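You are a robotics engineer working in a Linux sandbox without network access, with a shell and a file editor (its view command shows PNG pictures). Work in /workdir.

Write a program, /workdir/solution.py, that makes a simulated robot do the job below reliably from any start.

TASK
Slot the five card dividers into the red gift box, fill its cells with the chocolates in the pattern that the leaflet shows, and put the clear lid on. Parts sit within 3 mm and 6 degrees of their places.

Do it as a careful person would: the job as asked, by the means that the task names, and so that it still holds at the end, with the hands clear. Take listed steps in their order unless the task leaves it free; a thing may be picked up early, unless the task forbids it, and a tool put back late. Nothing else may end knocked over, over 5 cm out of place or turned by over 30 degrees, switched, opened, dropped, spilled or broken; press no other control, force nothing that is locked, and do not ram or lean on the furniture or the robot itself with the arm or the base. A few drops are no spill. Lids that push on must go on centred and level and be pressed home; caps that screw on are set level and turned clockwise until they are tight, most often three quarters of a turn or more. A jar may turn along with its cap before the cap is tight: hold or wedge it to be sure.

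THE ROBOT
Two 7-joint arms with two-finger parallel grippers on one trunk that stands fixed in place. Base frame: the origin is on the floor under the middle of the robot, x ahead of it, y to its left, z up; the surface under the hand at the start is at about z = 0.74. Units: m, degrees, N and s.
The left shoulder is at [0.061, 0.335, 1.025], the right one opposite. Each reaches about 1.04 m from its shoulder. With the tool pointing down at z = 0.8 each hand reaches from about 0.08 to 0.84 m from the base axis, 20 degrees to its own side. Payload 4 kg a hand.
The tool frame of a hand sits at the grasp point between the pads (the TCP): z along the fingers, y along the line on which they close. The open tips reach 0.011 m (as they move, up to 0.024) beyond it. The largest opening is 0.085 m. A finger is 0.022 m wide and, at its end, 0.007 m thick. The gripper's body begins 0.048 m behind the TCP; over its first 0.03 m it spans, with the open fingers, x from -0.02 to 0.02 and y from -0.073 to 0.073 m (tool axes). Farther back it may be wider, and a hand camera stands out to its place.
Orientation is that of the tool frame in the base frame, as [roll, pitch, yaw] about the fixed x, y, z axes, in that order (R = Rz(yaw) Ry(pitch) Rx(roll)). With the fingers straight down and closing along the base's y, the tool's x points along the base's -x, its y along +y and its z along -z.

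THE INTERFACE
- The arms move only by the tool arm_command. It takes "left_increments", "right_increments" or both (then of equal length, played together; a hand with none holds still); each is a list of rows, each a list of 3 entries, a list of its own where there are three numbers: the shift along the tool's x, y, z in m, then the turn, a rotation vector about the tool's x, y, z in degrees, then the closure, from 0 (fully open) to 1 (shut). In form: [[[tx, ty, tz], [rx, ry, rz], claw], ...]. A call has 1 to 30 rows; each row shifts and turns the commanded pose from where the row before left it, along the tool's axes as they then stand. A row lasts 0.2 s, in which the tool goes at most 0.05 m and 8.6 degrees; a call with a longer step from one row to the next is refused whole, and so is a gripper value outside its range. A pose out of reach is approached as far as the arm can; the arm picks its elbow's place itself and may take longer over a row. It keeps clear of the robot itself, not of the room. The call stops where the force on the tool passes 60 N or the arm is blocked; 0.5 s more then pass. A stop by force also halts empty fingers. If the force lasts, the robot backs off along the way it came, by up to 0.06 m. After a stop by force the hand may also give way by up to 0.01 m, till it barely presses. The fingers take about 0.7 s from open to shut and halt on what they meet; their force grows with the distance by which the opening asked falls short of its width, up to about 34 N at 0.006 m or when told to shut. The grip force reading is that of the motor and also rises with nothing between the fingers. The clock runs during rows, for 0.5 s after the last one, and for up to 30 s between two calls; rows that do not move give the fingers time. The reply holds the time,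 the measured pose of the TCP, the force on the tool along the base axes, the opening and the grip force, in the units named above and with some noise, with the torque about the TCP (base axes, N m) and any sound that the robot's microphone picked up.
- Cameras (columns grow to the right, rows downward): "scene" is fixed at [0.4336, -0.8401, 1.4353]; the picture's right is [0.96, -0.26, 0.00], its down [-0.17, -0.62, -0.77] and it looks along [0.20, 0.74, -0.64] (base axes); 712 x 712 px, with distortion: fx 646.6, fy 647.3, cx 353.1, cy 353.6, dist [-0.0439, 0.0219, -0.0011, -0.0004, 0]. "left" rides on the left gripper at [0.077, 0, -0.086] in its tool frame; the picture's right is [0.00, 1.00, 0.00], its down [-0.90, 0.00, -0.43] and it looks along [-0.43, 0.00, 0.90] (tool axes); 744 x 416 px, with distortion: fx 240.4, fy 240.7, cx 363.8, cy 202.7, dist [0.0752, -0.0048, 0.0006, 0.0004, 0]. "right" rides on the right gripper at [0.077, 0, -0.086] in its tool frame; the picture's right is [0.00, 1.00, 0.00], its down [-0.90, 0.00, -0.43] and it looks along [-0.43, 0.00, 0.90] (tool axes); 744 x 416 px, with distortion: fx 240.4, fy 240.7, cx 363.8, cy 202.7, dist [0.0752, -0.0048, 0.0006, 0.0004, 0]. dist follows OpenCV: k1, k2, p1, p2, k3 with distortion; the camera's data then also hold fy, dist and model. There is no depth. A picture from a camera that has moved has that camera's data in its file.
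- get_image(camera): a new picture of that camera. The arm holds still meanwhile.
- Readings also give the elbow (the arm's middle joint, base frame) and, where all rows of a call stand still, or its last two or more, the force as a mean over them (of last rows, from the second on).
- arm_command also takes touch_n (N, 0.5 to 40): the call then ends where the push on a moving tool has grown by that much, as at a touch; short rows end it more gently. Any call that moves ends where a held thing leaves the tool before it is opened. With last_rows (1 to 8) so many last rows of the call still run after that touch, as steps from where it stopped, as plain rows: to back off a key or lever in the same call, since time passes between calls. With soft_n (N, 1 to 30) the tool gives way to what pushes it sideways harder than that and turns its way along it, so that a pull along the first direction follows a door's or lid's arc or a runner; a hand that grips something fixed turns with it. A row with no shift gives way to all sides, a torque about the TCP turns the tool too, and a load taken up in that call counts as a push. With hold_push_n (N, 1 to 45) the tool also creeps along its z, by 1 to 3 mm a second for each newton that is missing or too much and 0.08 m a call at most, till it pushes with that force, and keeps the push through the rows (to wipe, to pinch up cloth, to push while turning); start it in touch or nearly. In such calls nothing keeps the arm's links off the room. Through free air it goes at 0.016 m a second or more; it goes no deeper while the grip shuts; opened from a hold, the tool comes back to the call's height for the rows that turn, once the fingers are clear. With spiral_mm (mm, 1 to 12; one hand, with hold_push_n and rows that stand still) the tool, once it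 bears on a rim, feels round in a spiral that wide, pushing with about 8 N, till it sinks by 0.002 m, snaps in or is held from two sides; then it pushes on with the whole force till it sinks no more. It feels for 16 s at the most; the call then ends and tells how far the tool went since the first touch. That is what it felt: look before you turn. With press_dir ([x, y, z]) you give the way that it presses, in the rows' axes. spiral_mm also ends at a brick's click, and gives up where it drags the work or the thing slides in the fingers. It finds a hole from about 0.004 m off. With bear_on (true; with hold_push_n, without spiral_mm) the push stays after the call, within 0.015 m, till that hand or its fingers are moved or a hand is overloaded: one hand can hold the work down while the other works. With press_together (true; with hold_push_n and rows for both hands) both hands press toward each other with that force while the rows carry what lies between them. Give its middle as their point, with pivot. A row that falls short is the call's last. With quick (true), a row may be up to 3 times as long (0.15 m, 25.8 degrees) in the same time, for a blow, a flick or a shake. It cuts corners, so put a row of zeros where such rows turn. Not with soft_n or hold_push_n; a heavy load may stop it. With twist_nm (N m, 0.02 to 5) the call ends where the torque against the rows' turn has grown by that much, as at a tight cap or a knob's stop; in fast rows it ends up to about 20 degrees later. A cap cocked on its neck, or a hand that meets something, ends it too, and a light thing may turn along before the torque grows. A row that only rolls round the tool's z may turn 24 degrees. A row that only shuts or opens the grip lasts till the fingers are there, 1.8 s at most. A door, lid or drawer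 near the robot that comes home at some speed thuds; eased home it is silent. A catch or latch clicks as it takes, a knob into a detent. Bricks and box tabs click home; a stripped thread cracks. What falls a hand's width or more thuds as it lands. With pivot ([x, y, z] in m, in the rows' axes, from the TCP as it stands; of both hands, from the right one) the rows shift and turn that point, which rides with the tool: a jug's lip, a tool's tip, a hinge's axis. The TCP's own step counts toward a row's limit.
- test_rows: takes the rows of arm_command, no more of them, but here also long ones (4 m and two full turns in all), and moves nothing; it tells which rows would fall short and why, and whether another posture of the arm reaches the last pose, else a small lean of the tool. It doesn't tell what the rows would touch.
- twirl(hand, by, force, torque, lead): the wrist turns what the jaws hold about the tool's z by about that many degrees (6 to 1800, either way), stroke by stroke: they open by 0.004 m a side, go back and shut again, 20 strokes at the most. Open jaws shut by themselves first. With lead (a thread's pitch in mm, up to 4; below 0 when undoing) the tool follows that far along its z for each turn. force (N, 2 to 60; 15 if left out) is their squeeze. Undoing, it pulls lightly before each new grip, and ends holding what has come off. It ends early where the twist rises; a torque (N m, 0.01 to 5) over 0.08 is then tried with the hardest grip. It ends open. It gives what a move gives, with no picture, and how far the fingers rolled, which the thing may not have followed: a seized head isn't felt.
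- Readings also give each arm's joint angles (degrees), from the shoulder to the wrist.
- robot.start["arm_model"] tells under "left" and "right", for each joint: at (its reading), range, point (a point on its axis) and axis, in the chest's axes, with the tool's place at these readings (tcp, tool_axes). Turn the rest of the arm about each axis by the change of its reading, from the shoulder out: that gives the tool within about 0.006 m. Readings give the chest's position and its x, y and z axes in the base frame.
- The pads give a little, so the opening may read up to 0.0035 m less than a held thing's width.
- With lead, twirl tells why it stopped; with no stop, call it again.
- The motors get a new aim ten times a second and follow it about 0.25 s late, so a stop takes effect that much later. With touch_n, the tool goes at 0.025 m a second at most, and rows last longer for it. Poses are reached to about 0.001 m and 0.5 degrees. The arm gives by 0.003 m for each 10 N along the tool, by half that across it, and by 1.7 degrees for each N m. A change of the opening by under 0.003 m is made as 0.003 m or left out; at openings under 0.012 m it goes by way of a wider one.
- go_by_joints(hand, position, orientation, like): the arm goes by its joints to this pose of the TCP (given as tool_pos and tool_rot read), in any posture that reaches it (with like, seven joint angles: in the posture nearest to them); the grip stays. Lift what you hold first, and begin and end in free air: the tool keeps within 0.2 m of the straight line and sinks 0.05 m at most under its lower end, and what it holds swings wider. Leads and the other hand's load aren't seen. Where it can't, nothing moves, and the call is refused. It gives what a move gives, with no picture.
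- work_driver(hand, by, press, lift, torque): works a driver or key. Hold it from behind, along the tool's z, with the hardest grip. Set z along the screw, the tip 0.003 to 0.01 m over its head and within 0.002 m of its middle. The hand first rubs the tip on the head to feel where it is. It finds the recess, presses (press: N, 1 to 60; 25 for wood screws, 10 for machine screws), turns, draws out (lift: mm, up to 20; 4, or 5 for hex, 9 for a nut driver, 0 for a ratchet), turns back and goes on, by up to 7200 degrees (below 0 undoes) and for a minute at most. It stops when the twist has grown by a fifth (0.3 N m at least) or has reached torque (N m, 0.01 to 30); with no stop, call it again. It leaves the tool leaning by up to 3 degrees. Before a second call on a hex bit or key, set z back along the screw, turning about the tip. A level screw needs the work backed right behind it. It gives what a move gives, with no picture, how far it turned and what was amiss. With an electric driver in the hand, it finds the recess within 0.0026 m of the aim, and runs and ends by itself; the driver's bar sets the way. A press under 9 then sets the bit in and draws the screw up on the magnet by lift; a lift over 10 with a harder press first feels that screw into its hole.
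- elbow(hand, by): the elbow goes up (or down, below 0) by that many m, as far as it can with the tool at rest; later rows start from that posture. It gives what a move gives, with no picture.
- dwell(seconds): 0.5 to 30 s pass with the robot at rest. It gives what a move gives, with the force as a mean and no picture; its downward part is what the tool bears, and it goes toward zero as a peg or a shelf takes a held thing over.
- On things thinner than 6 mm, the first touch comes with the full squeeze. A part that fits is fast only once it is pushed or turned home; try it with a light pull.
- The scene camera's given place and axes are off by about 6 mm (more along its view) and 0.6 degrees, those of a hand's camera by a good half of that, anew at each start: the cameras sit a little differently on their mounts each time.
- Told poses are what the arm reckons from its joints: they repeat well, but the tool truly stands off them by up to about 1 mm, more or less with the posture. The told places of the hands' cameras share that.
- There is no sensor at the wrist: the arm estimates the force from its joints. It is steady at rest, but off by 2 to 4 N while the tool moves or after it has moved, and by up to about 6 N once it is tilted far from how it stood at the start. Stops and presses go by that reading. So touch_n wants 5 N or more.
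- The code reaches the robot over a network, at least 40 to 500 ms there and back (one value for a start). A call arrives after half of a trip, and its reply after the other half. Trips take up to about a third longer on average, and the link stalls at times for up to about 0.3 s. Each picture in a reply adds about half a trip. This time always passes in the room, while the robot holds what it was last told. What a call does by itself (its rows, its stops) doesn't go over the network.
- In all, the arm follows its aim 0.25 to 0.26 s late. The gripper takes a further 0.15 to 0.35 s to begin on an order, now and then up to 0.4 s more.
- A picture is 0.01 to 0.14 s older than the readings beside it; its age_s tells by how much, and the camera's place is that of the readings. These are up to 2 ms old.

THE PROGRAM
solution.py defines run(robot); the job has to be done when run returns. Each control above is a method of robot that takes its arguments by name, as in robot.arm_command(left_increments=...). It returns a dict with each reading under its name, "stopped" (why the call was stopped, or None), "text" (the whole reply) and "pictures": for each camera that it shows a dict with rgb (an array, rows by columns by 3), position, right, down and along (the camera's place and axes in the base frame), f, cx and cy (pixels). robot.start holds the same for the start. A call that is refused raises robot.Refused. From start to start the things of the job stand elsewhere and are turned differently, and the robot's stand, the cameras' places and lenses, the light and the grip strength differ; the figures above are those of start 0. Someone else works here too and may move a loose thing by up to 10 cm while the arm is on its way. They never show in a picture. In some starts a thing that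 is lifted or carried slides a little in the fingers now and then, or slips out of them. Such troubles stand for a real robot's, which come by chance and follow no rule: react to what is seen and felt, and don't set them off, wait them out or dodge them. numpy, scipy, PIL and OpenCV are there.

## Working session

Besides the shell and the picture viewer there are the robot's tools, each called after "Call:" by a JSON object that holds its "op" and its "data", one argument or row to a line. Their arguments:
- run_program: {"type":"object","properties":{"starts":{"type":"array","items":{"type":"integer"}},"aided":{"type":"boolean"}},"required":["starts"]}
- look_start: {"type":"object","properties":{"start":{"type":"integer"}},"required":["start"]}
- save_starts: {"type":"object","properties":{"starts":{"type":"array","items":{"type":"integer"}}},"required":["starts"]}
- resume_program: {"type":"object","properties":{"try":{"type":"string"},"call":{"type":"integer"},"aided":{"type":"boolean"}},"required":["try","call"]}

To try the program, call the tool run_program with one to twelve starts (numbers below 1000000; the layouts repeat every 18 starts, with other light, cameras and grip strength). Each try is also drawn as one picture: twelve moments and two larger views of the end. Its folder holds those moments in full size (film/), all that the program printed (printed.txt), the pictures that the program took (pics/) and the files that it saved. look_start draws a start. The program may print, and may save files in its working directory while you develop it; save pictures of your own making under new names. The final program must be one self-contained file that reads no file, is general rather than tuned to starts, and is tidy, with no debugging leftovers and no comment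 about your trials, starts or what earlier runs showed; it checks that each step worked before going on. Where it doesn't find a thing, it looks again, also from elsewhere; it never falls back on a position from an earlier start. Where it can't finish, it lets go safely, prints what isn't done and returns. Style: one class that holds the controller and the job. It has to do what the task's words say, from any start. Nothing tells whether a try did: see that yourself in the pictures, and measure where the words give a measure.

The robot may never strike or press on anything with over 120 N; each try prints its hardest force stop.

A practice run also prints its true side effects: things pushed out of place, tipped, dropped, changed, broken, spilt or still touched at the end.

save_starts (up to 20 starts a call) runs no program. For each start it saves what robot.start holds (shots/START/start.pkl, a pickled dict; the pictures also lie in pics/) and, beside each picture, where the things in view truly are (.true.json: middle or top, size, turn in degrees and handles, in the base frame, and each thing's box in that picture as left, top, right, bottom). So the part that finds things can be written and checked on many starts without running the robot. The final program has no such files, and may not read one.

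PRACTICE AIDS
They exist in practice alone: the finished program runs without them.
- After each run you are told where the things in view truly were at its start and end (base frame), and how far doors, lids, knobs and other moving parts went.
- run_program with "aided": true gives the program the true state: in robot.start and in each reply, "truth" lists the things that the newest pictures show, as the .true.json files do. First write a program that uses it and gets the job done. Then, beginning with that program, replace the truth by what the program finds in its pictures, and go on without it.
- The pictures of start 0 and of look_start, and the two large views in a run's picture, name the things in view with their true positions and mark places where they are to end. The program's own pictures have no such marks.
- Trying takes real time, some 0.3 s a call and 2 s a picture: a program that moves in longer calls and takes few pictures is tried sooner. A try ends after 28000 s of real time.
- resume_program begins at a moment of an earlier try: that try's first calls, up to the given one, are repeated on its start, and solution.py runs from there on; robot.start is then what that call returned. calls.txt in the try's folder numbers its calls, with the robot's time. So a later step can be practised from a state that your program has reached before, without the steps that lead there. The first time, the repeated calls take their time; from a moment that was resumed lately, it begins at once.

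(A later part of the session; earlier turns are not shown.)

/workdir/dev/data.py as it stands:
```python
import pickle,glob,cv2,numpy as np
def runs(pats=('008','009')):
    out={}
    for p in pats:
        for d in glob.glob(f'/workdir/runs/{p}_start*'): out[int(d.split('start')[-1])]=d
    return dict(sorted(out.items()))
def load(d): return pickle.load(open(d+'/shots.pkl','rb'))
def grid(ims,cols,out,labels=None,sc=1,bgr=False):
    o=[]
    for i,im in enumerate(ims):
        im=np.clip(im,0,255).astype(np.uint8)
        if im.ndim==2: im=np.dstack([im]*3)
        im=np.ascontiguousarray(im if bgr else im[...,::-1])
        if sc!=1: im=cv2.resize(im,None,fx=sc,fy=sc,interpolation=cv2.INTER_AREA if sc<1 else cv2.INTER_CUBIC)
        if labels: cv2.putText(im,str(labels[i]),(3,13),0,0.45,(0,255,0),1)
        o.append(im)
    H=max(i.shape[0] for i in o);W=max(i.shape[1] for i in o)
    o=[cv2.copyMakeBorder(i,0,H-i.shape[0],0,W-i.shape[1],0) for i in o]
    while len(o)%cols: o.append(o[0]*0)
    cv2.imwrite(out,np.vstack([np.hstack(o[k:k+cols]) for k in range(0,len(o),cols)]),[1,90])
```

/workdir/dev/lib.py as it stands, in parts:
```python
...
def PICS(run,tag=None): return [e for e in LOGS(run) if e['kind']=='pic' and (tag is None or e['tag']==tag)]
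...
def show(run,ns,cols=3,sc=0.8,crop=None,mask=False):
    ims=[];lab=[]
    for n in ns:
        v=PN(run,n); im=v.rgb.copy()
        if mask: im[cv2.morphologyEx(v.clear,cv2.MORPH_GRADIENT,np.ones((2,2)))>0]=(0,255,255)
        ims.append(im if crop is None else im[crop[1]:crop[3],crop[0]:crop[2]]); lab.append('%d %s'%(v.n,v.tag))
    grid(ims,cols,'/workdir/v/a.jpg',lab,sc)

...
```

Call:
{"op": "run_program", "data": {
  "starts": [55,59,56,66,71,57,60,61,63,64,69,70],
  "aided": true
}}

```text
start 55: the program ran to its end; ended at 864 s after 630 calls; force stops 0; side effects: none; picture: runs/026_start55/film.png
truly, at the start (base frame, m): red gift box middle [0.614, 0.083, 0.751], turned 51.0 degrees; long card divider middle [0.801, 0.337, 0.756], turned -108.0 degrees; long card divider middle [0.74, 0.357, 0.756], turned -108.0 degrees; short card divider middle [0.679, 0.377, 0.756], turned -108.0 degrees; short card divider middle [0.71, 0.367, 0.756], turned -108.0 degrees; short card divider middle [0.77, 0.347, 0.756], turned -108.0 degrees; dark chocolate middle [0.61, -0.15, 0.764], turned -55.0 degrees; dark chocolate middle [0.728, -0.352, 0.752], turned 116.0 degrees; dark chocolate middle [0.54, -0.242, 0.752], turned 12.0 degrees; dark chocolate middle [0.764, 0.0, 0.752], turned -151.0 degrees; raspberry chocolate middle [0.533, -0.178, 0.751], turned 125.0 degrees; raspberry chocolate middle [0.786, -0.174, 0.751], turned 44.0 degrees; raspberry chocolate middle [0.677, -0.142, 0.763], turned -47.0 degrees; raspberry chocolate middle [0.784, -0.09, 0.751], turned -169.0 degrees; white truffle middle [0.677, -0.353, 0.753], turned -117.0 degrees; white truffle middle [0.599, -0.231, 0.764], turned -78.0 degrees
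truly, at the end (base frame, m): red gift box middle [0.613, 0.083, 0.751], turned 51.0 degrees; long card divider middle [0.629, 0.07, 0.752], turned -129.0 degrees; long card divider middle [0.597, 0.096, 0.752], turned -129.0 degrees; short card divider middle [0.613, 0.083, 0.752], turned -39.0 degrees; short card divider middle [0.638, 0.114, 0.752], turned -39.0 degrees; short card divider middle [0.588, 0.051, 0.752], turned -39.0 degrees; dark chocolate middle [0.681, 0.104, 0.756], turned -59.0 degrees; dark chocolate middle [0.624, 0.098, 0.756], turned 140.0 degrees; dark chocolate middle [0.545, 0.061, 0.756], turned -8.0 degrees; dark chocolate middle [0.601, 0.069, 0.756], turned -160.0 degrees; raspberry chocolate middle [0.569, 0.093, 0.755], turned 141.0 degrees; raspberry chocolate middle [0.65, 0.128, 0.755], turned 39.0 degrees; raspberry chocolate middle [0.577, 0.035, 0.755], turned -20.0 degrees; raspberry chocolate middle [0.657, 0.073, 0.755], turned -172.0 degrees; white truffle middle [0.632, 0.041, 0.756], turned 21.0 degrees; white truffle middle [0.594, 0.123, 0.756], turned -81.0 degrees

start 59: the program ran to its end; ended at 909 s after 571 calls; force stops 0; side effects: none; picture: runs/026_start59/film.png
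truly, at the start (base frame, m): red gift box middle [0.508, 0.084, 0.751], turned 135.0 degrees; long card divider middle [0.786, 0.298, 0.756], turned -57.0 degrees; long card divider middle [0.732, 0.264, 0.756], turned -57.0 degrees; short card divider middle [0.678, 0.229, 0.756], turned -57.0 degrees; short card divider middle [0.705, 0.247, 0.756], turned -57.0 degrees; short card divider middle [0.759, 0.281, 0.756], turned -57.0 degrees; dark chocolate middle [0.659, -0.17, 0.764], turned 141.0 degrees; dark chocolate middle [0.486, -0.199, 0.752], turned 105.0 degrees; dark chocolate middle [0.575, -0.177, 0.764], turned -92.0 degrees; dark chocolate middle [0.709, -0.447, 0.752], turned 5.0 degrees; raspberry chocolate middle [0.543, -0.308, 0.751], turned 64.0 degrees; raspberry chocolate middle [0.795, -0.436, 0.751], turned 159.0 degrees; raspberry chocolate middle [0.816, -0.163, 0.751], turned 112.0 degrees; raspberry chocolate middle [0.722, -0.349, 0.763], turned 108.0 degrees; white truffle middle [0.804, -0.292, 0.752], turned -124.0 degrees; white truffle middle [0.794, -0.384, 0.752], turned -146.0 degrees
truly, at the end (base frame, m): red gift box middle [0.509, 0.083, 0.751], turned 135.0 degrees; long card divider middle [0.523, 0.098, 0.752], turned -45.0 degrees; long card divider middle [0.494, 0.069, 0.752], turned -45.0 degrees; short card divider middle [0.48, 0.112, 0.752], turned -135.0 degrees; short card divider middle [0.538, 0.055, 0.752], turned -135.0 degrees; dark chocolate middle [0.495, 0.153, 0.756], turned 135.0 degrees; dark chocolate middle [0.523, 0.068, 0.756], turned 142.0 degrees; dark chocolate middle [0.524, 0.013, 0.756], turned -77.0 degrees; dark chocolate middle [0.495, 0.096, 0.756], turned 38.0 degrees; raspberry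 chocolate middle [0.495, 0.04, 0.755], turned 81.0 degrees; raspberry chocolate middle [0.522, 0.125, 0.755], turned 162.0 degrees; raspberry chocolate middle [0.466, 0.124, 0.755], turned 77.0 degrees; raspberry chocolate middle [0.552, 0.041, 0.755], turned 133.0 degrees; white truffle middle [0.467, 0.069, 0.756], turned -125.0 degrees; white truffle middle [0.55, 0.097, 0.756], turned -144.0 degrees; gold praline middle [0.438, 0.097, 0.756], turned 79.0 degrees

start 56: the program ran to its end; ended at 951 s after 680 calls; force stops 0; side effects: none; picture: runs/026_start56/film.png
truly, at the start (base frame, m): red gift box middle [0.643, 0.061, 0.751], turned 1.0 degrees; long card divider middle [0.681, 0.295, 0.756], turned -69.0 degrees; long card divider middle [0.621, 0.272, 0.756], turned -69.0 degrees; short card divider middle [0.562, 0.249, 0.756], turned -69.0 degrees; short card divider middle [0.592, 0.26, 0.756], turned -69.0 degrees; short card divider middle [0.651, 0.283, 0.756], turned -69.0 degrees; dark chocolate middle [0.491, 0.06, 0.752], turned 150.0 degrees; dark chocolate middle [0.502, -0.178, 0.752], turned 83.0 degrees; dark chocolate middle [0.678, -0.257, 0.764], turned -107.0 degrees; dark chocolate middle [0.506, 0.013, 0.752], turned -96.0 degrees; raspberry chocolate middle [0.548, -0.328, 0.751], turned -180.0 degrees; raspberry chocolate middle [0.645, -0.311, 0.763], turned -65.0 degrees; raspberry chocolate middle [0.658, -0.067, 0.753], turned -2.0 degrees; raspberry chocolate middle [0.788, -0.272, 0.751], turned -175.0 degrees; white truffle middle [0.724, -0.079, 0.752], turned 44.0 degrees; white truffle middle [0.781, -0.05, 0.752], turned 42.0 degrees
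truly, at the end (base frame, m): red gift box middle [0.644, 0.062, 0.751], turned 1.0 degrees; long card divider middle [0.644, 0.042, 0.752], turned 1.0 degrees; long card divider middle [0.644, 0.082, 0.752], turned 1.0 degrees; short card divider middle [0.684, 0.063, 0.752], turned -89.0 degrees; short card divider middle [0.644, 0.062, 0.752], turned -89.0 degrees; short card divider middle [0.603, 0.061, 0.752], turned -89.0 degrees; dark chocolate middle [0.624, 0.06, 0.756], turned 150.0 degrees; dark chocolate middle [0.582, 0.101, 0.756], turned 92.0 degrees; dark chocolate middle [0.704, 0.022, 0.756], turned -79.0 degrees; dark chocolate middle [0.664, 0.062, 0.756], turned -179.0 degrees; raspberry chocolate middle [0.703, 0.062, 0.755], turned -134.0 degrees; raspberry chocolate middle [0.584, 0.062, 0.755], turned -67.0 degrees; raspberry chocolate middle [0.624, 0.101, 0.755], turned -179.0 degrees; raspberry chocolate middle [0.665, 0.022, 0.755], turned 142.0 degrees; white truffle middle [0.663, 0.102, 0.756], turned 31.0 degrees; white truffle middle [0.624, 0.021, 0.756], turned 64.0 degrees

start 66: the program ran to its end; ended at 1221 s after 726 calls; force stops 0; side effects: none; picture: runs/026_start66/film.png
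truly, at the start (base frame, m): red gift box middle [0.646, 0.077, 0.751], turned -92.0 degrees; long card divider middle [0.644, 0.278, 0.756], turned -89.0 degrees; long card divider middle [0.58, 0.277, 0.756], turned -89.0 degrees; short card divider middle [0.516, 0.276, 0.756], turned -89.0 degrees; short card divider middle [0.548, 0.277, 0.756], turned -89.0 degrees; short card divider middle [0.612, 0.278, 0.756], turned -89.0 degrees; dark chocolate middle [0.775, -0.076, 0.757], turned -31.0 degrees; dark chocolate middle [0.811, -0.022, 0.752], turned -135.0 degrees; dark chocolate middle [0.668, -0.07, 0.764], turned -109.0 degrees; dark chocolate middle [0.513, 0.104, 0.752], turned -22.0 degrees; raspberry chocolate middle [0.747, -0.257, 0.763], turned -142.0 degrees; raspberry chocolate middle [0.513, -0.022, 0.751], turned -40.0 degrees; raspberry chocolate middle [0.674, -0.323, 0.751], turned -33.0 degrees; raspberry chocolate middle [0.756, -0.344, 0.751], turned -104.0 degrees; white truffle middle [0.588, -0.243, 0.764], turned -116.0 degrees; white truffle middle [0.577, -0.16, 0.764], turned 162.0 degrees
truly, at the end (base frame, m): red gift box middle [0.646, 0.076, 0.751], turned -92.0 degrees; long card divider middle [0.666, 0.076, 0.752], turned -92.0 degrees; long card divider middle [0.626, 0.077, 0.752], turned -92.0 degrees; short card divider middle [0.645, 0.036, 0.752], turned -2.0 degrees; short card divider middle [0.646, 0.076, 0.752], turned -2.0 degrees; short card divider middle [0.647, 0.117, 0.752], turned -2.0 degrees; dark chocolate middle [0.603, 0.016, 0.756], turned 17.0 degrees; dark chocolate middle [0.645, 0.055, 0.756], turned -151.0 degrees; dark chocolate middle [0.687, 0.135, 0.756], turned -92.0 degrees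; dark chocolate middle [0.646, 0.095, 0.756], turned 83.0 degrees; raspberry chocolate middle [0.606, 0.056, 0.755], turned -140.0 degrees; raspberry chocolate middle [0.648, 0.136, 0.755], turned -16.0 degrees; raspberry chocolate middle [0.644, 0.016, 0.755], turned -66.0 degrees; raspberry chocolate middle [0.687, 0.095, 0.755], turned -39.0 degrees; white truffle middle [0.686, 0.055, 0.756], turned -58.0 degrees; white truffle middle [0.605, 0.097, 0.756], turned -150.0 degrees

start 71: the program ran to its end; ended at 723 s after 540 calls; force stops 0; side effects: none; picture: runs/026_start71/film.png
truly, at the start (base frame, m): red gift box middle [0.539, 0.114, 0.751], turned 91.0 degrees; long card divider middle [0.63, 0.398, 0.756], turned -70.0 degrees; long card divider middle [0.57, 0.376, 0.756], turned -70.0 degrees; short card divider middle [0.509, 0.354, 0.756], turned -70.0 degrees; short card divider middle [0.54, 0.365, 0.756], turned -70.0 degrees; short card divider middle [0.6, 0.387, 0.756], turned -70.0 degrees; dark chocolate middle [0.475, -0.032, 0.752], turned 177.0 degrees; dark chocolate middle [0.7, -0.345, 0.752], turned -71.0 degrees; dark chocolate middle [0.56, -0.19, 0.764], turned 115.0 degrees; dark chocolate middle [0.603, -0.085, 0.764], turned 113.0 degrees; raspberry chocolate middle [0.692, -0.02, 0.751], turned -6.0 degrees; raspberry chocolate middle [0.724, -0.16, 0.756], turned -51.0 degrees; raspberry chocolate middle [0.454, -0.159, 0.751], turned 80.0 degrees; raspberry chocolate middle [0.556, -0.072, 0.763], turned 92.0 degrees; white truffle middle [0.488, -0.224, 0.752], turned -126.0 degrees; white truffle middle [0.498, -0.102, 0.752], turned -43.0 degrees
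truly, at the end (base frame, m): red gift box middle [0.539, 0.113, 0.751], turned 91.0 degrees; long card divider middle [0.559, 0.113, 0.752], turned -89.0 degrees; long card divider middle [0.519, 0.113, 0.752], turned -89.0 degrees; short card divider middle [0.538, 0.153, 0.752], turned 1.0 degrees; short card divider middle [0.539, 0.073, 0.752], turned 1.0 degrees; dark chocolate middle [0.499, 0.051, 0.756], turned 179.0 degrees; dark chocolate middle [0.538, 0.093, 0.756], turned -75.0 degrees; dark chocolate middle [0.577, 0.173, 0.756], turned 174.0 degrees; dark chocolate middle [0.537, 0.132, 0.756], turned 110.0 degrees; raspberry chocolate middle [0.577, 0.132, 0.755], turned 21.0 degrees; raspberry chocolate middle [0.54, 0.052, 0.755], turned -89.0 degrees; raspberry chocolate middle [0.499, 0.092, 0.755], turned 76.0 degrees; raspberry chocolate middle [0.538, 0.172, 0.755], turned 92.0 degrees; white truffle middle [0.498, 0.132, 0.756], turned -142.0 degrees; white truffle middle [0.578, 0.093, 0.756], turned -78.0 degrees; gold praline middle [0.498, 0.172, 0.756], turned 5.0 degrees

start 57: the program ran to its end; ended at 827 s after 610 calls; force stops 0; side effects: none; picture: runs/026_start57/film.png
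truly, at the start (base frame, m): red gift box middle [0.625, 0.086, 0.751], turned -91.0 degrees; long card divider middle [0.607, 0.351, 0.756], turned -93.0 degrees; long card divider middle [0.544, 0.354, 0.756], turned -93.0 degrees; short card divider middle [0.48, 0.358, 0.756], turned -93.0 degrees; short card divider middle [0.512, 0.356, 0.756], turned -93.0 degrees; short card divider middle [0.576, 0.352, 0.756], turned -93.0 degrees; dark chocolate middle [0.531, -0.323, 0.752], turned 61.0 degrees; dark chocolate middle [0.549, -0.11, 0.752], turned 143.0 degrees; dark chocolate middle [0.614, 0.209, 0.752], turned 6.0 degrees; dark chocolate middle [0.787, -0.159, 0.752], turned 14.0 degrees; raspberry chocolate middle [0.506, 0.062, 0.751], turned 128.0 degrees; raspberry chocolate middle [0.578, -0.052, 0.763], turned 55.0 degrees; raspberry chocolate middle [0.746, -0.258, 0.763], turned 82.0 degrees; raspberry chocolate middle [0.534, -0.234, 0.751], turned 92.0 degrees; white truffle middle [0.807, -0.041, 0.752], turned -107.0 degrees; white truffle middle [0.713, -0.092, 0.764], turned -85.0 degrees
truly, at the end (base frame, m): red gift box middle [0.626, 0.086, 0.751], turned -90.0 degrees; long card divider middle [0.605, 0.086, 0.752], turned -90.0 degrees; long card divider middle [0.646, 0.086, 0.752], turned -90.0 degrees; short card divider middle [0.625, 0.046, 0.752], turned 179.0 degrees; short card divider middle [0.625, 0.086, 0.752], turned 180.0 degrees; short card divider middle [0.626, 0.126, 0.752], turned 179.0 degrees; dark chocolate middle [0.585, 0.025, 0.756], turned 30.0 degrees; dark chocolate middle [0.625, 0.066, 0.756], turned 178.0 degrees; dark chocolate middle [0.667, 0.145, 0.756], turned -7.0 degrees; dark chocolate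 middle [0.626, 0.105, 0.756], turned 50.0 degrees; raspberry chocolate middle [0.625, 0.027, 0.755], turned 131.0 degrees; raspberry chocolate middle [0.625, 0.145, 0.755], turned 67.0 degrees; raspberry chocolate middle [0.665, 0.105, 0.755], turned 147.0 degrees; raspberry chocolate middle [0.586, 0.067, 0.755], turned 91.0 degrees; white truffle middle [0.667, 0.065, 0.756], turned -146.0 degrees; white truffle middle [0.586, 0.106, 0.756], turned -113.0 degrees

start 60: the program ran to its end; ended at 850 s after 671 calls; force stops 0; side effects: none; picture: runs/026_start60/film.png
truly, at the start (base frame, m): red gift box middle [0.448, 0.066, 0.751], turned -178.0 degrees; long card divider middle [0.59, 0.315, 0.756], turned -120.0 degrees; long card divider middle [0.535, 0.347, 0.756], turned -120.0 degrees; short card divider middle [0.479, 0.379, 0.756], turned -120.0 degrees; short card divider middle [0.507, 0.363, 0.756], turned -120.0 degrees; short card divider middle [0.563, 0.331, 0.756], turned -120.0 degrees; dark chocolate middle [0.686, 0.187, 0.752], turned -87.0 degrees; dark chocolate middle [0.759, -0.351, 0.752], turned 132.0 degrees; dark chocolate middle [0.817, -0.174, 0.752], turned 141.0 degrees; dark chocolate middle [0.819, -0.058, 0.752], turned 78.0 degrees; raspberry chocolate middle [0.837, -0.003, 0.751], turned 91.0 degrees; raspberry chocolate middle [0.758, -0.01, 0.751], turned 159.0 degrees; raspberry chocolate middle [0.504, -0.275, 0.751], turned 91.0 degrees; raspberry chocolate middle [0.501, -0.209, 0.751], turned 6.0 degrees; white truffle middle [0.739, 0.093, 0.752], turned -13.0 degrees; white truffle middle [0.706, -0.082, 0.764], turned -141.0 degrees
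truly, at the end (base frame, m): red gift box middle [0.448, 0.064, 0.751], turned -177.0 degrees; long card divider middle [0.447, 0.084, 0.752], turned -177.0 degrees; long card divider middle [0.449, 0.044, 0.752], turned -177.0 degrees; short card divider middle [0.408, 0.062, 0.752], turned -87.0 degrees; short card divider middle [0.488, 0.066, 0.752], turned -87.0 degrees; short card divider middle [0.448, 0.064, 0.752], turned -87.0 degrees; dark chocolate middle [0.467, 0.066, 0.756], turned -53.0 degrees; dark chocolate middle [0.429, 0.062, 0.756], turned 125.0 degrees; dark chocolate middle [0.509, 0.027, 0.756], turned 101.0 degrees; dark chocolate middle [0.387, 0.101, 0.756], turned 105.0 degrees; raspberry chocolate middle [0.508, 0.068, 0.755], turned 50.0 degrees; raspberry chocolate middle [0.388, 0.061, 0.755], turned 180.0 degrees; raspberry chocolate middle [0.47, 0.025, 0.755], turned 63.0 degrees; raspberry chocolate middle [0.426, 0.104, 0.755], turned 2.0 degrees; white truffle middle [0.43, 0.022, 0.756], turned 14.0 degrees; white truffle middle [0.466, 0.105, 0.756], turned -150.0 degrees

start 61: the program ran to its end; ended at 699 s after 522 calls; force stops 0; side effects: none; picture: runs/026_start61/film.png
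truly, at the start (base frame, m): red gift box middle [0.593, 0.019, 0.751], turned 169.0 degrees; long card divider middle [0.706, 0.333, 0.756], turned -77.0 degrees; long card divider middle [0.644, 0.319, 0.756], turned -77.0 degrees; short card divider middle [0.582, 0.304, 0.756], turned -77.0 degrees; short card divider middle [0.613, 0.312, 0.756], turned -77.0 degrees; short card divider middle [0.675, 0.326, 0.756], turned -77.0 degrees; dark chocolate middle [0.765, -0.11, 0.752], turned -2.0 degrees; dark chocolate middle [0.497, -0.161, 0.752], turned -6.0 degrees; dark chocolate middle [0.605, 0.154, 0.752], turned -12.0 degrees; dark chocolate middle [0.664, -0.155, 0.764], turned -179.0 degrees; raspberry chocolate middle [0.464, -0.286, 0.751], turned 114.0 degrees; raspberry chocolate middle [0.561, -0.242, 0.763], turned -83.0 degrees; raspberry chocolate middle [0.76, -0.299, 0.751], turned 166.0 degrees; raspberry chocolate middle [0.511, -0.375, 0.751], turned -58.0 degrees; white truffle middle [0.668, -0.325, 0.764], turned 167.0 degrees; white truffle middle [0.752, -0.163, 0.752], turned 105.0 degrees
truly, at the end (base frame, m): red gift box middle [0.595, 0.02, 0.751], turned 169.0 degrees; long card divider middle [0.6, 0.039, 0.752], turned -11.0 degrees; long card divider middle [0.592, 0.0, 0.752], turned -12.0 degrees; short card divider middle [0.596, 0.02, 0.752], turned -101.0 degrees; short card divider middle [0.556, 0.028, 0.752], turned -102.0 degrees; short card divider middle [0.635, 0.012, 0.752], turned -102.0 degrees; dark chocolate middle [0.575, 0.024, 0.756], turned -14.0 degrees; dark chocolate middle [0.647, -0.03, 0.756], turned -65.0 degrees; dark chocolate middle [0.616, 0.015, 0.756], turned 31.0 degrees; dark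 chocolate middle [0.545, 0.07, 0.756], turned -175.0 degrees; raspberry chocolate middle [0.654, 0.007, 0.755], turned 115.0 degrees; raspberry chocolate middle [0.607, -0.024, 0.755], turned -75.0 degrees; raspberry chocolate middle [0.584, 0.063, 0.755], turned 167.0 degrees; raspberry chocolate middle [0.536, 0.032, 0.755], turned -54.0 degrees; white truffle middle [0.622, 0.055, 0.756], turned 166.0 degrees; white truffle middle [0.568, -0.015, 0.756], turned 108.0 degrees

start 63: the program ran to its end; ended at 877 s after 507 calls; force stops 0; side effects: none; picture: runs/026_start63/film.png
truly, at the start (base frame, m): red gift box middle [0.576, 0.035, 0.751], turned -21.0 degrees; long card divider middle [0.711, 0.265, 0.756], turned -67.0 degrees; long card divider middle [0.652, 0.24, 0.756], turned -67.0 degrees; short card divider middle [0.593, 0.215, 0.756], turned -67.0 degrees; short card divider middle [0.623, 0.227, 0.756], turned -67.0 degrees; short card divider middle [0.681, 0.252, 0.756], turned -67.0 degrees; dark chocolate middle [0.518, -0.419, 0.752], turned -149.0 degrees; dark chocolate middle [0.752, -0.419, 0.752], turned 128.0 degrees; dark chocolate middle [0.793, -0.348, 0.752], turned -137.0 degrees; dark chocolate middle [0.727, -0.191, 0.764], turned 69.0 degrees; raspberry chocolate middle [0.605, -0.286, 0.763], turned -90.0 degrees; raspberry chocolate middle [0.489, -0.217, 0.751], turned 166.0 degrees; raspberry chocolate middle [0.632, -0.13, 0.751], turned -44.0 degrees; raspberry chocolate middle [0.543, -0.17, 0.751], turned -56.0 degrees; white truffle middle [0.693, -0.134, 0.752], turned -12.0 degrees; white truffle middle [0.541, -0.218, 0.752], turned 104.0 degrees
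truly, at the end (base frame, m): red gift box middle [0.577, 0.035, 0.751], turned -21.0 degrees; long card divider middle [0.584, 0.054, 0.752], turned -21.0 degrees; long card divider middle [0.57, 0.016, 0.752], turned -21.0 degrees; short card divider middle [0.539, 0.049, 0.752], turned -111.0 degrees; short card divider middle [0.614, 0.02, 0.752], turned -110.0 degrees; dark chocolate middle [0.618, -0.023, 0.756], turned 177.0 degrees; dark chocolate middle [0.536, 0.093, 0.756], turned 158.0 degrees; dark chocolate middle [0.596, 0.026, 0.756], turned -139.0 degrees; dark chocolate middle [0.559, 0.04, 0.756], turned 70.0 degrees; raspberry chocolate middle [0.572, 0.08, 0.755], turned -81.0 degrees; raspberry chocolate middle [0.582, -0.01, 0.755], turned 169.0 degrees; raspberry chocolate middle [0.521, 0.057, 0.755], turned -21.0 degrees; raspberry chocolate middle [0.634, 0.013, 0.755], turned -60.0 degrees; white truffle middle [0.611, 0.065, 0.756], turned 7.0 degrees; white truffle middle [0.545, 0.005, 0.756], turned 69.0 degrees; gold praline middle [0.648, 0.05, 0.756], turned -51.0 degrees

start 64: the program ran to its end; ended at 514 s after 300 calls; force stops 0; side effects: none; picture: runs/026_start64/film.png
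truly, at the start (base frame, m): red gift box middle [0.613, 0.144, 0.751], turned 113.0 degrees; long card divider middle [0.703, 0.35, 0.756], turned -116.0 degrees; long card divider middle [0.646, 0.379, 0.756], turned -116.0 degrees; short card divider middle [0.588, 0.407, 0.756], turned -116.0 degrees; short card divider middle [0.617, 0.393, 0.756], turned -116.0 degrees; short card divider middle [0.674, 0.364, 0.756], turned -116.0 degrees; dark chocolate middle [0.482, -0.043, 0.752], turned -64.0 degrees; dark chocolate middle [0.547, -0.177, 0.764], turned 70.0 degrees; dark chocolate middle [0.545, -0.298, 0.752], turned 95.0 degrees; dark chocolate middle [0.442, -0.171, 0.752], turned 21.0 degrees; raspberry chocolate middle [0.688, -0.324, 0.751], turned 29.0 degrees; raspberry chocolate middle [0.453, -0.229, 0.751], turned 50.0 degrees; raspberry chocolate middle [0.451, 0.083, 0.751], turned 72.0 degrees; raspberry chocolate middle [0.63, -0.134, 0.763], turned 47.0 degrees; white truffle middle [0.758, -0.207, 0.752], turned -175.0 degrees; white truffle middle [0.661, -0.224, 0.764], turned 143.0 degrees
truly, at the end (base frame, m): red gift box middle [0.613, 0.144, 0.751], turned 113.0 degrees; long card divider middle [0.612, 0.173, 0.763], turned -75.0 degrees; long card divider middle [0.594, 0.136, 0.752], turned -67.0 degrees; short card divider middle [0.588, 0.407, 0.756], turned -116.0 degrees; short card divider middle [0.617, 0.393, 0.756], turned -116.0 degrees; short card divider middle [0.674, 0.365, 0.756], turned -116.0 degrees; dark chocolate middle [0.482, -0.043, 0.752], turned -64.0 degrees; dark chocolate middle [0.442, -0.171, 0.752], turned 21.0 degrees; raspberry chocolate middle [0.453, -0.229, 0.751], turned 50.0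 degrees; raspberry chocolate middle [0.451, 0.083, 0.751], turned 72.0 degrees; raspberry chocolate middle [0.63, -0.134, 0.763], turned 47.0 degrees; white truffle middle [0.758, -0.207, 0.752], turned -175.0 degrees; white truffle middle [0.661, -0.224, 0.764], turned 143.0 degrees; gold praline middle [0.465, -0.097, 0.752], turned -116.0 degrees; gold praline middle [0.758, -0.02, 0.752], turned 170.0 degrees; clear lid middle [0.847, 0.138, 0.766], turned -103.0 degrees
FAILED RuntimeError('the long divider could not be fitted')

start 69: the program ran to its end; ended at 778 s after 531 calls; force stops 0; side effects: none; picture: runs/026_start69/film.png
truly, at the start (base frame, m): red gift box middle [0.485, 0.173, 0.751], turned -1.0 degrees; long card divider middle [0.633, 0.414, 0.756], turned -59.0 degrees; long card divider middle [0.578, 0.382, 0.756], turned -59.0 degrees; short card divider middle [0.524, 0.349, 0.756], turned -59.0 degrees; short card divider middle [0.551, 0.365, 0.756], turned -59.0 degrees; short card divider middle [0.606, 0.398, 0.756], turned -59.0 degrees; dark chocolate middle [0.76, -0.105, 0.752], turned -37.0 degrees; dark chocolate middle [0.475, -0.022, 0.752], turned 177.0 degrees; dark chocolate middle [0.556, -0.012, 0.752], turned -58.0 degrees; dark chocolate middle [0.502, -0.101, 0.752], turned -175.0 degrees; raspberry chocolate middle [0.648, -0.01, 0.751], turned -14.0 degrees; raspberry chocolate middle [0.49, -0.143, 0.751], turned -171.0 degrees; raspberry chocolate middle [0.501, -0.329, 0.751], turned -22.0 degrees; raspberry chocolate middle [0.463, -0.212, 0.751], turned 136.0 degrees; white truffle middle [0.694, -0.098, 0.764], turned -23.0 degrees; white truffle middle [0.693, -0.295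, 0.764], turned -139.0 degrees
truly, at the end (base frame, m): red gift box middle [0.487, 0.173, 0.751], turned -2.0 degrees; long card divider middle [0.486, 0.153, 0.752], turned -2.0 degrees; long card divider middle [0.487, 0.193, 0.752], turned -2.0 degrees; short card divider middle [0.487, 0.173, 0.752], turned -92.0 degrees; short card divider middle [0.527, 0.172, 0.752], turned -91.0 degrees; short card divider middle [0.446, 0.174, 0.752], turned -92.0 degrees; dark chocolate middle [0.545, 0.132, 0.756], turned -42.0 degrees; dark chocolate middle [0.429, 0.215, 0.756], turned 172.0 degrees; dark chocolate middle [0.507, 0.172, 0.756], turned -59.0 degrees; dark chocolate middle [0.468, 0.173, 0.756], turned 148.0 degrees; raspberry chocolate middle [0.505, 0.132, 0.755], turned -8.0 degrees; raspberry chocolate middle [0.426, 0.176, 0.755], turned -154.0 degrees; raspberry chocolate middle [0.546, 0.171, 0.755], turned -20.0 degrees; raspberry chocolate middle [0.467, 0.213, 0.755], turned 141.0 degrees; white truffle middle [0.466, 0.134, 0.756], turned -51.0 degrees; white truffle middle [0.509, 0.213, 0.756], turned -134.0 degrees

start 70: the program ran to its end; ended at 823 s after 574 calls; force stops 0; side effects: none; picture: runs/026_start70/film.png
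truly, at the start (base frame, m): red gift box middle [0.552, 0.09, 0.751], turned -177.0 degrees; long card divider middle [0.591, 0.347, 0.756], turned -106.0 degrees; long card divider middle [0.529, 0.365, 0.756], turned -106.0 degrees; short card divider middle [0.468, 0.382, 0.756], turned -106.0 degrees; short card divider middle [0.498, 0.373, 0.756], turned -106.0 degrees; short card divider middle [0.56, 0.356, 0.756], turned -106.0 degrees; dark chocolate middle [0.486, 0.209, 0.752], turned 150.0 degrees; dark chocolate middle [0.747, 0.049, 0.752], turned -83.0 degrees; dark chocolate middle [0.74, -0.291, 0.752], turned -137.0 degrees; dark chocolate middle [0.535, -0.21, 0.764], turned 72.0 degrees; raspberry chocolate middle [0.768, -0.213, 0.751], turned 129.0 degrees; raspberry chocolate middle [0.568, -0.086, 0.763], turned -85.0 degrees; raspberry chocolate middle [0.678, 0.132, 0.751], turned 180.0 degrees; raspberry chocolate middle [0.477, -0.281, 0.751], turned -55.0 degrees; white truffle middle [0.598, -0.314, 0.752], turned -48.0 degrees; white truffle middle [0.577, -0.264, 0.752], turned -119.0 degrees
truly, at the end (base frame, m): red gift box middle [0.552, 0.091, 0.751], turned -177.0 degrees; long card divider middle [0.552, 0.111, 0.752], turned -177.0 degrees; long card divider middle [0.553, 0.07, 0.752], turned -177.0 degrees; short card divider middle [0.593, 0.092, 0.752], turned -87.0 degrees; short card divider middle [0.512, 0.089, 0.752], turned -88.0 degrees; short card divider middle [0.552, 0.091, 0.752], turned -87.0 degrees; dark chocolate middle [0.572, 0.091, 0.756], turned 153.0 degrees; dark chocolate middle [0.614, 0.053, 0.756], turned -59.0 degrees; dark chocolate middle [0.49, 0.127, 0.756], turned -158.0 degrees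; dark chocolate middle [0.532, 0.09, 0.756], turned 67.0 degrees; raspberry chocolate middle [0.612, 0.094, 0.755], turned 120.0 degrees; raspberry chocolate middle [0.574, 0.052, 0.755], turned -117.0 degrees; raspberry chocolate middle [0.53, 0.129, 0.755], turned -146.0 degrees; raspberry chocolate middle [0.492, 0.088, 0.755], turned -79.0 degrees; white truffle middle [0.533, 0.049, 0.756], turned -54.0 degrees; white truffle middle [0.569, 0.131, 0.756], turned -162.0 degrees
```

```bash
cd /workdir && python dev/rep.py 026
```

```text
== 026_start55
214 centre [0.597, -0.035, -0.27, 0.135, -0.3] 0.0 21.1 2.6 0.0
411 centre [0.18, 0.27, 0.967, 0.256, -0.1] 0.0 24.3 4.5 0.0
533 examine white [0.677, -0.348, 0.757] [677.3, -353.3, 753.0] [0.0, 0.82, -0.573] 0.283
533 grip 5.3 [0.7, -0.3, 0.8, -90.0, 30.0] -62.0
543 stage [0.5, -0.1, 0.8, -200.0, -62.0] 0.0 1.0
548 touch 4.6
554 JOINTS None [-0.5, 15.7, -15.2, 97.6, 4.2, 67.3, -15.8] 769.5
END t=864 cpu=89
drops d0.6 d2.4 d1.5 d1.1 g1.1 g1.6 p2.1 p1.9 p1.3 p0.6 w0.3 w1.8 | pushes 2 | worst final 2.1 | surveys 3
== 026_start56
49 held long divider [2.0, 0.2, 0.0, 0.0] True 1.5
146 gripped 21.9 [0.0, 0.0, 20.4]
223 STOPPED stopped in row 5 (right hand): the held thing left the tool; the commanded pose is now the measured one
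339 cell 11 dark ('dark', np.True_) [-2.8, -0.7]
348 centre [0.487, -0.36, -0.44, -0.219, -0.0] -21.0 26.8 9.9 0.0
419 examine pink [0.658, -0.069, 0.757] [658.7, -65.7, 756.0] [0.0, 0.992, -0.129] 1.2
428 stage [0.5, 0.1, 0.8, -180.0, -62.0] 0.0 1.0
434 touch -0.569
440 JOINTS None [-0.9, 15.8, -15.9, 97.5, 4.7, 67.4, -16.1] 622.3
526 centre [0.362, 0.014, -0.433, -0.155, 0.2] 0.0 22.8 3.0 0.0
618 cell 9 white ('white', True) [-1.2, -4.6]
627 centre [1.148, -0.338, -0.024, -0.093, -0.0] 0.0 23.3 4.2 0.0
END t=950 cpu=101
drops d1.8 d1.1 d0.6 d2.9 g0.6 g1.5 p0.8 p1.0 p2.0 p0.8 w0.5 w4.8 | pushes 3 | worst final 2.1 | surveys 3
== 026_start57
393 gripped 22.0 [0.4, -0.0, 20.1]
409 examine pink [0.629, -0.003, 0.757] [619.7, 23.0, 747.0] [-0.194, -0.25, -0.949] 0.764
415 examine pink [0.677, -0.003, 0.757] [681.1, 8.3, 741.5] [-0.967, 0.115, 0.226] 0.307
421 examine pink [0.592, -0.004, 0.757] [617.7, 16.5, 731.0] [-0.12, -0.503, -0.856] 0.489
451 examine pink [0.558, 0.05, 0.757] [583.9, 65.7, 751.5] [-0.112, 0.0, -0.994] 0.996
491 cell 10 pink ('pink', np.True_) [-1.8, 2.5]
498 centre [-0.156, 0.708, -0.333, -0.192, 0.1] 0.0 23.0 3.6 0.0
END t=827 cpu=95
drops d1.1 d0.8 d1.3 d1.4 g1.3 g0.9 p0.4 p1.5 p1.1 p3.1 w0.9 w1.7 | pushes 1 | worst final 1.8 | surveys 3
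== 026_start59
66 seat short divider 17.3 [-0.3, -0.7, 1.3]
379 centre [0.253, -1.151, 0.367, 0.0, -0.3] 0.0 23.6 3.7 0.0
503 lying lid None None None
END t=909 cpu=73
drops d0.7 d1.0 d1.5 d1.1 g0.5 g1.1 p1.6 p1.0 p2.0 p1.1 w0.8 w1.5 | pushes 1 | worst final 1.6 | surveys 3
== 026_start60
82 lying short divider None None None
120 seat short divider 6.7 [-2.2, -0.1, 1.3]
123 seat short divider 7.0 [-1.3, -0.8, 1.3]
126 seat short divider 6.8 [-0.8, -0.6, 2.1]
210 cell 5 dark ('dark', np.True_) [1.7, -1.8]
215 centre [0.292, -0.099, 0.33, -0.2, -0.2] 0.0 21.6 2.7 0.0
220 cell 5 dark ('dark', np.True_) [1.7, -1.8]
227 centre [-0.593, 0.056, 0.23, 0.2, -0.1] 0.0 21.5 2.4 1.5
271 examine dark [0.805, -0.174, 0.757] [818.5, -173.8, 750.8] [-0.352, -0.15, 0.924] 0.688
282 stage [0.6, 0.0, 0.8, -180.0, 1.3] 0.0 1.0
285 touch 2.6
405 gripped 21.6 [0.1, -0.0, 19.8]
457 examine pink [0.526, 0.001, 0.757] [531.8, 10.7, 744.3] [0.991, 0.0, -0.132] 0.247
465 examine pink [0.838, -0.004, 0.757] [837.5, -3.6, 749.5] [0.0, 0.0, -1.0] 1.3
465 grip 8.1 [0.8, -0.0, 0.8, -180.0, -30.0] -30
476 stage [0.6, 0.0, 0.8, -180.0, -30.0] 0.0 1.0
482 touch -2.1
520 examine pink [0.402, -0.008, 0.757] [405.9, -2.0, 752.2] [0.344, 0.939, 0.0] 0.353
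526 examine pink [0.486, -0.003, 0.757] [509.8, 4.6, 751.8] [0.224, 0.966, 0.13] 0.364
532 examine pink [0.364, 0.028, 0.757] [374.2, 2.4, 739.5] [0.0, 0.945, 0.326] 0.307
538 examine pink [0.362, 0.066, 0.757] [388.0, 61.8, 750.5] [0.021, 0.077, -0.997] 0.98
END t=850 cpu=96
drops d0.6 d2.5 d1.4 d0.8 g1.0 g1.1 p1.0 p0.6 p1.5 p0.8 w0.4 w1.5 | pushes 2 | worst final 1.4 | surveys 3
== 026_start61
83 seat short divider 7.2 [0.3, 0.3, 1.2]
86 seat short divider 7.3 [0.0, 0.6, 1.1]
89 seat short divider 7.0 [0.4, -0.3, 0.8]
120 seat short divider 7.1 [0.2, 0.4, 0.9]
123 seat short divider 7.3 [-0.3, -0.2, 0.6]
126 seat short divider 7.2 [-0.1, 0.4, 0.8]
END t=699 cpu=71
drops d0.8 d1.6 d0.6 d1.1 g0.8 g0.8 p1.1 p1.1 p0.4 p0.5 w0.2 w1.0 | pushes 0 | worst final 1.6 | surveys 2
== 026_start63
114 seat short divider 15.9 [-0.9, -0.8, -0.8]
479 lying lid None None None
END t=877 cpu=71
drops d0.8 d1.5 d1.6 d0.8 g1.5 g0.9 p0.0 p1.0 p1.0 p1.1 w0.3 w0.9 | pushes 0 | worst final 1.8 | surveys 2
== 026_start64
26 STOPPED stopped in row 6 (left hand): the held thing left the tool; the commanded pose is now the measured one
33 after long divider None None None
93 fallen [0.6, 0.1, 0.8, 112.0] None None None
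98 fallen [0.4, -0.6, 0.8, 168.0] None None None
104 fallen [0.9, -0.6, 0.8, 4.0] None None None
110 fallen [0.9, -0.6, 0.8, 4.0] None None None
135 fallen [0.6, 0.1, 0.8, 112.0] None None None
140 fallen [0.4, -0.6, 0.8, 168.0] None None None
146 fallen [0.9, -0.6, 0.8, 4.0] None None None
171 fallen [0.6, 0.1, 0.8, 112.0] None None None
176 fallen [0.4, -0.6, 0.8, 168.0] None None None
182 fallen [0.9, -0.6, 0.8, 4.0] None None None
188 fallen [0.9, -0.6, 0.8, 4.0] None None None
213 fallen [0.6, 0.1, 0.8, 112.0] None None None
218 fallen [0.4, -0.6, 0.8, 168.0] None None None
224 fallen [0.9, -0.6, 0.8, 4.0] None None None
228 fallen [0.4, -0.6, 0.8, 164.0] None None None
253 fallen [0.6, 0.1, 0.8, 112.0] None None None
258 fallen [0.4, -0.6, 0.8, 168.0] None None None
264 fallen [0.9, -0.6, 0.8, 4.0] None None None
289 fallen [0.6, 0.1, 0.8, 112.0] None None None
294 fallen [0.4, -0.6, 0.8, 168.0] None None None
300 fallen [0.9, -0.6, 0.8, 4.0] None None None
300 FAILED run | work | fit_bar | raise RuntimeError(f'the {bar.name} could not be fitted') | RuntimeError: the long divider could not be fitted
END t=513 cpu=54
drops  | pushes 0 | worst final 0.0 | surveys 20
== 026_start66
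161 cell 0 dark ('dark', np.True_) [-4.2, 5.1]
167 centre [-0.512, 0.537, 0.03, -0.004, -0.0] 0.0 23.3 4.2 0.0
204 cell 5 dark ('dark', np.True_) [-3.0, -1.6]
210 centre [-0.416, -0.448, 0.53, 0.135, -0.0] 0.0 21.9 3.0 0.0
220 centre [0.075, 0.631, -0.27, -0.3, -0.0] 0.0 21.0 2.2 1.2
333 touch 8.1
337 stage [0.5, -0.1, 0.8, -140.0, -10.0] 6.0 1.0
340 touch 1.4
368 touch 8.3
372 stage [0.5, -0.1, 0.8, -140.0, -5.0] 5.0 1.0
375 touch 1.2
416 touch 9.0
417 gripped 44.4 [-0.2, 0.0, 31.4]
542 centre [0.512, -0.739, -0.933, 0.202, -0.3] 0.0 20.3 2.8 0.0
575 cell 2 white ('white', True) [-1.4, 3.6]
582 centre [-0.145, 0.499, -0.424, 0.103, 0.1] 0.0 22.9 3.5 0.0
END t=1221 cpu=79
drops d6.6 d3.4 d0.8 d0.4 g1.0 g1.5 p1.8 p0.9 p0.4 p2.3 w3.9 w1.1 | pushes 5 | worst final 2.0 | surveys 2
== 026_start69
160 grip 4.8 [0.5, -0.1, 0.8, -10.0, 0.0] None
411 centre [-0.463, 0.345, -0.233, 0.0, 0.1] 0.0 23.0 3.3 0.0
505 lying lid None None None
END t=778 cpu=77
drops d1.4 d1.7 d0.0 d0.4 g0.8 g0.0 p0.6 p1.3 p0.8 p2.1 w1.9 w0.8 | pushes 1 | worst final 1.8 | surveys 3
== 026_start70
349 gripped 22.3 [0.0, 0.0, 20.0]
419 examine pink [0.628, 0.027, 0.757] [631.2, 36.9, 746.0] [-0.058, 0.972, 0.226] 0.389
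433 examine pink [0.465, 0.074, 0.757] [490.6, 89.7, 751.0] [0.018, 0.066, -0.998] 0.966
439 examine pink [0.463, 0.116, 0.757] [487.0, 90.4, 747.0] [-0.3, 0.209, -0.931] 0.596
566 held lid [4.0, -1.1, 0.0, 0.0] True 2.2
END t=823 cpu=88
drops d0.8 d0.0 d0.4 d0.8 g0.9 g1.5 p0.6 p0.6 p0.4 p0.4 w1.3 w0.9 | pushes 0 | worst final 1.7 | surveys 3
== 026_start71
316 examine pink [0.724, -0.162, 0.757] [725.0, -161.1, 758.5] [0.539, 0.0, 0.842] 1.4
325 stage [0.4, -0.1, 0.8, -200.0, -32.6] 0.0 1.0
328 touch 1.9
413 cell 10 pink ('pink', np.True_) [-1.7, 1.8]
423 centre [0.143, 0.604, 1.167, 0.1, 0.1] 0.0 24.4 4.4 0.0
489 centre [-0.013, 0.204, -0.324, -0.126, -0.1] 0.0 23.0 4.0 0.0
END t=723 cpu=74
drops d1.4 d0.6 d1.3 d1.3 g0.7 g0.4 p0.7 p1.3 p0.7 p2.5 w1.6 w2.0 | pushes 2 | worst final 2.2 | surveys 2
```

```bash
cd /workdir/dev && head -20 ../runs/026_start64/notes.txt; python -c "
from lib import *
P=PICS('026_start64')
print([(e['n'],e['tag']) for e in P][:32])
for e in P:
  if e['n'] in (33,91,92,93,300):
    for t in e['truth']:
      if 'long' in t['name'] or 'box' in t['name']: print(e['n'],t)
show('026_start64',[20,30,33,36,91,93],3,0.85)
"
```

```text
15 lying long divider [703.3, 350.5, 764.0, 64.0] True 3.6
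17 lying long divider [702.9, 350.0, 764.0, 63.9] True 1.1
24 bite long divider 2.4 [0.7, 0.3, 0.8, 63.9, 0.0]
26 STOPPED stopped in row 6 (left hand): the held thing left the tool; the commanded pose is now the measured one
33 after long divider None None None
36 lying long divider [645.2, 379.8, 764.0, 63.9] True 4.3
38 lying long divider [645.4, 379.3, 764.0, 64.0] True 4.6
42 bite long divider 2.4 [0.6, 0.4, 0.8, 244.0, 0.0]
46 held long divider [0.293, 0.227, 0.0, 0.203] True 4.2
51 seat long divider -0.319 [-1.7, 0.3, 1.3]
52 pressed long divider -0.319 [-1.6, 0.3, 1.0]
56 after long divider [0.171, 0.332, 0.0, -0.032] True 3.9
93 fallen [0.6, 0.1, 0.8, 112.0] None None None
98 fallen [0.4, -0.6, 0.8, 168.0] None None None
104 fallen [0.9, -0.6, 0.8, 4.0] None None None
110 fallen [0.9, -0.6, 0.8, 4.0] None None None
135 fallen [0.6, 0.1, 0.8, 112.0] None None None
140 fallen [0.4, -0.6, 0.8, 168.0] None None None
146 fallen [0.9, -0.6, 0.8, 4.0] None None None
171 fallen [0.6, 0.1, 0.8, 112.0] None None None
[(3, 'survey'), (5, 'survey'), (7, 'survey'), (9, 'calibrate'), (11, 'calibrate'), (13, 'calibrate'), (15, 'take_bar'), (17, 'take_bar'), (33, 'bar_in_place'), (36, 'take_bar'), (38, 'take_bar'), (46, 'line_up'), (56, 'bar_in_place'), (59, 'survey'), (61, 'survey'), (63, 'survey'), (66, 'survey'), (68, 'survey'), (70, 'survey'), (72, 'calibrate'), (74, 'calibrate'), (76, 'calibrate'), (78, 'survey'), (80, 'survey'), (82, 'survey'), (85, 'survey'), (87, 'survey'), (89, 'survey'), (91, 'take_fallen'), (93, 'take_fallen'), (96, 'take_fallen'), (98, 'take_fallen')]
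33 {'name': 'red gift box', 'centre': [0.613, 0.144, 0.751], 'size': [0.181, 0.141, 0.022], 'yaw': 113.0, 'tilt': 0, 'foot_top_z': [0.74, 0.762]}
33 {'name': 'long card divider', 'centre': [0.612, 0.174, 0.763], 'size': [0.158, 0.002, 0.016], 'yaw': -75.0, 'tilt': 8, 'foot_top_z': [0.744, 0.781]}
33 {'name': 'long card divider', 'centre': [0.645, 0.379, 0.756], 'size': [0.158, 0.002, 0.016], 'yaw': -116.0, 'tilt': 0, 'foot_top_z': [0.748, 0.764]}
91 {'name': 'red gift box', 'centre': [0.613, 0.144, 0.751], 'size': [0.181, 0.141, 0.022], 'yaw': 113.0, 'tilt': 0, 'foot_top_z': [0.74, 0.762]}
91 {'name': 'long card divider', 'centre': [0.612, 0.173, 0.763], 'size': [0.158, 0.002, 0.016], 'yaw': -75.0, 'tilt': 8, 'foot_top_z': [0.744, 0.781]}
91 {'name': 'long card divider', 'centre': [0.594, 0.136, 0.752], 'size': [0.158, 0.002, 0.016], 'yaw': -67.0, 'tilt': 0, 'foot_top_z': [0.744, 0.76]}
93 {'name': 'red gift box', 'centre': [0.613, 0.144, 0.751], 'size': [0.181, 0.141, 0.022], 'yaw': 113.0, 'tilt': 0, 'foot_top_z': [0.74, 0.762]}
93 {'name': 'long card divider', 'centre': [0.612, 0.173, 0.763], 'size': [0.158, 0.002, 0.016], 'yaw': -75.0, 'tilt': 8, 'foot_top_z': [0.744, 0.781]}
93 {'name': 'long card divider', 'centre': [0.594, 0.136, 0.752], 'size': [0.158, 0.002, 0.016], 'yaw': -67.0, 'tilt': 0, 'foot_top_z': [0.744, 0.76]}
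300 {'name': 'red gift box', 'centre': [0.613, 0.144, 0.751], 'size': [0.181, 0.141, 0.022], 'yaw': 113.0, 'tilt': 0, 'foot_top_z': [0.74, 0.762]}
300 {'name': 'long card divider', 'centre': [0.612, 0.173, 0.763], 'size': [0.158, 0.002, 0.016], 'yaw': -75.0, 'tilt': 8, 'foot_top_z': [0.744, 0.781]}
300 {'name': 'long card divider', 'centre': [0.594, 0.136, 0.752], 'size': [0.158, 0.002, 0.016], 'yaw': -67.0, 'tilt': 0, 'foot_top_z': [0.744, 0.76]}
```

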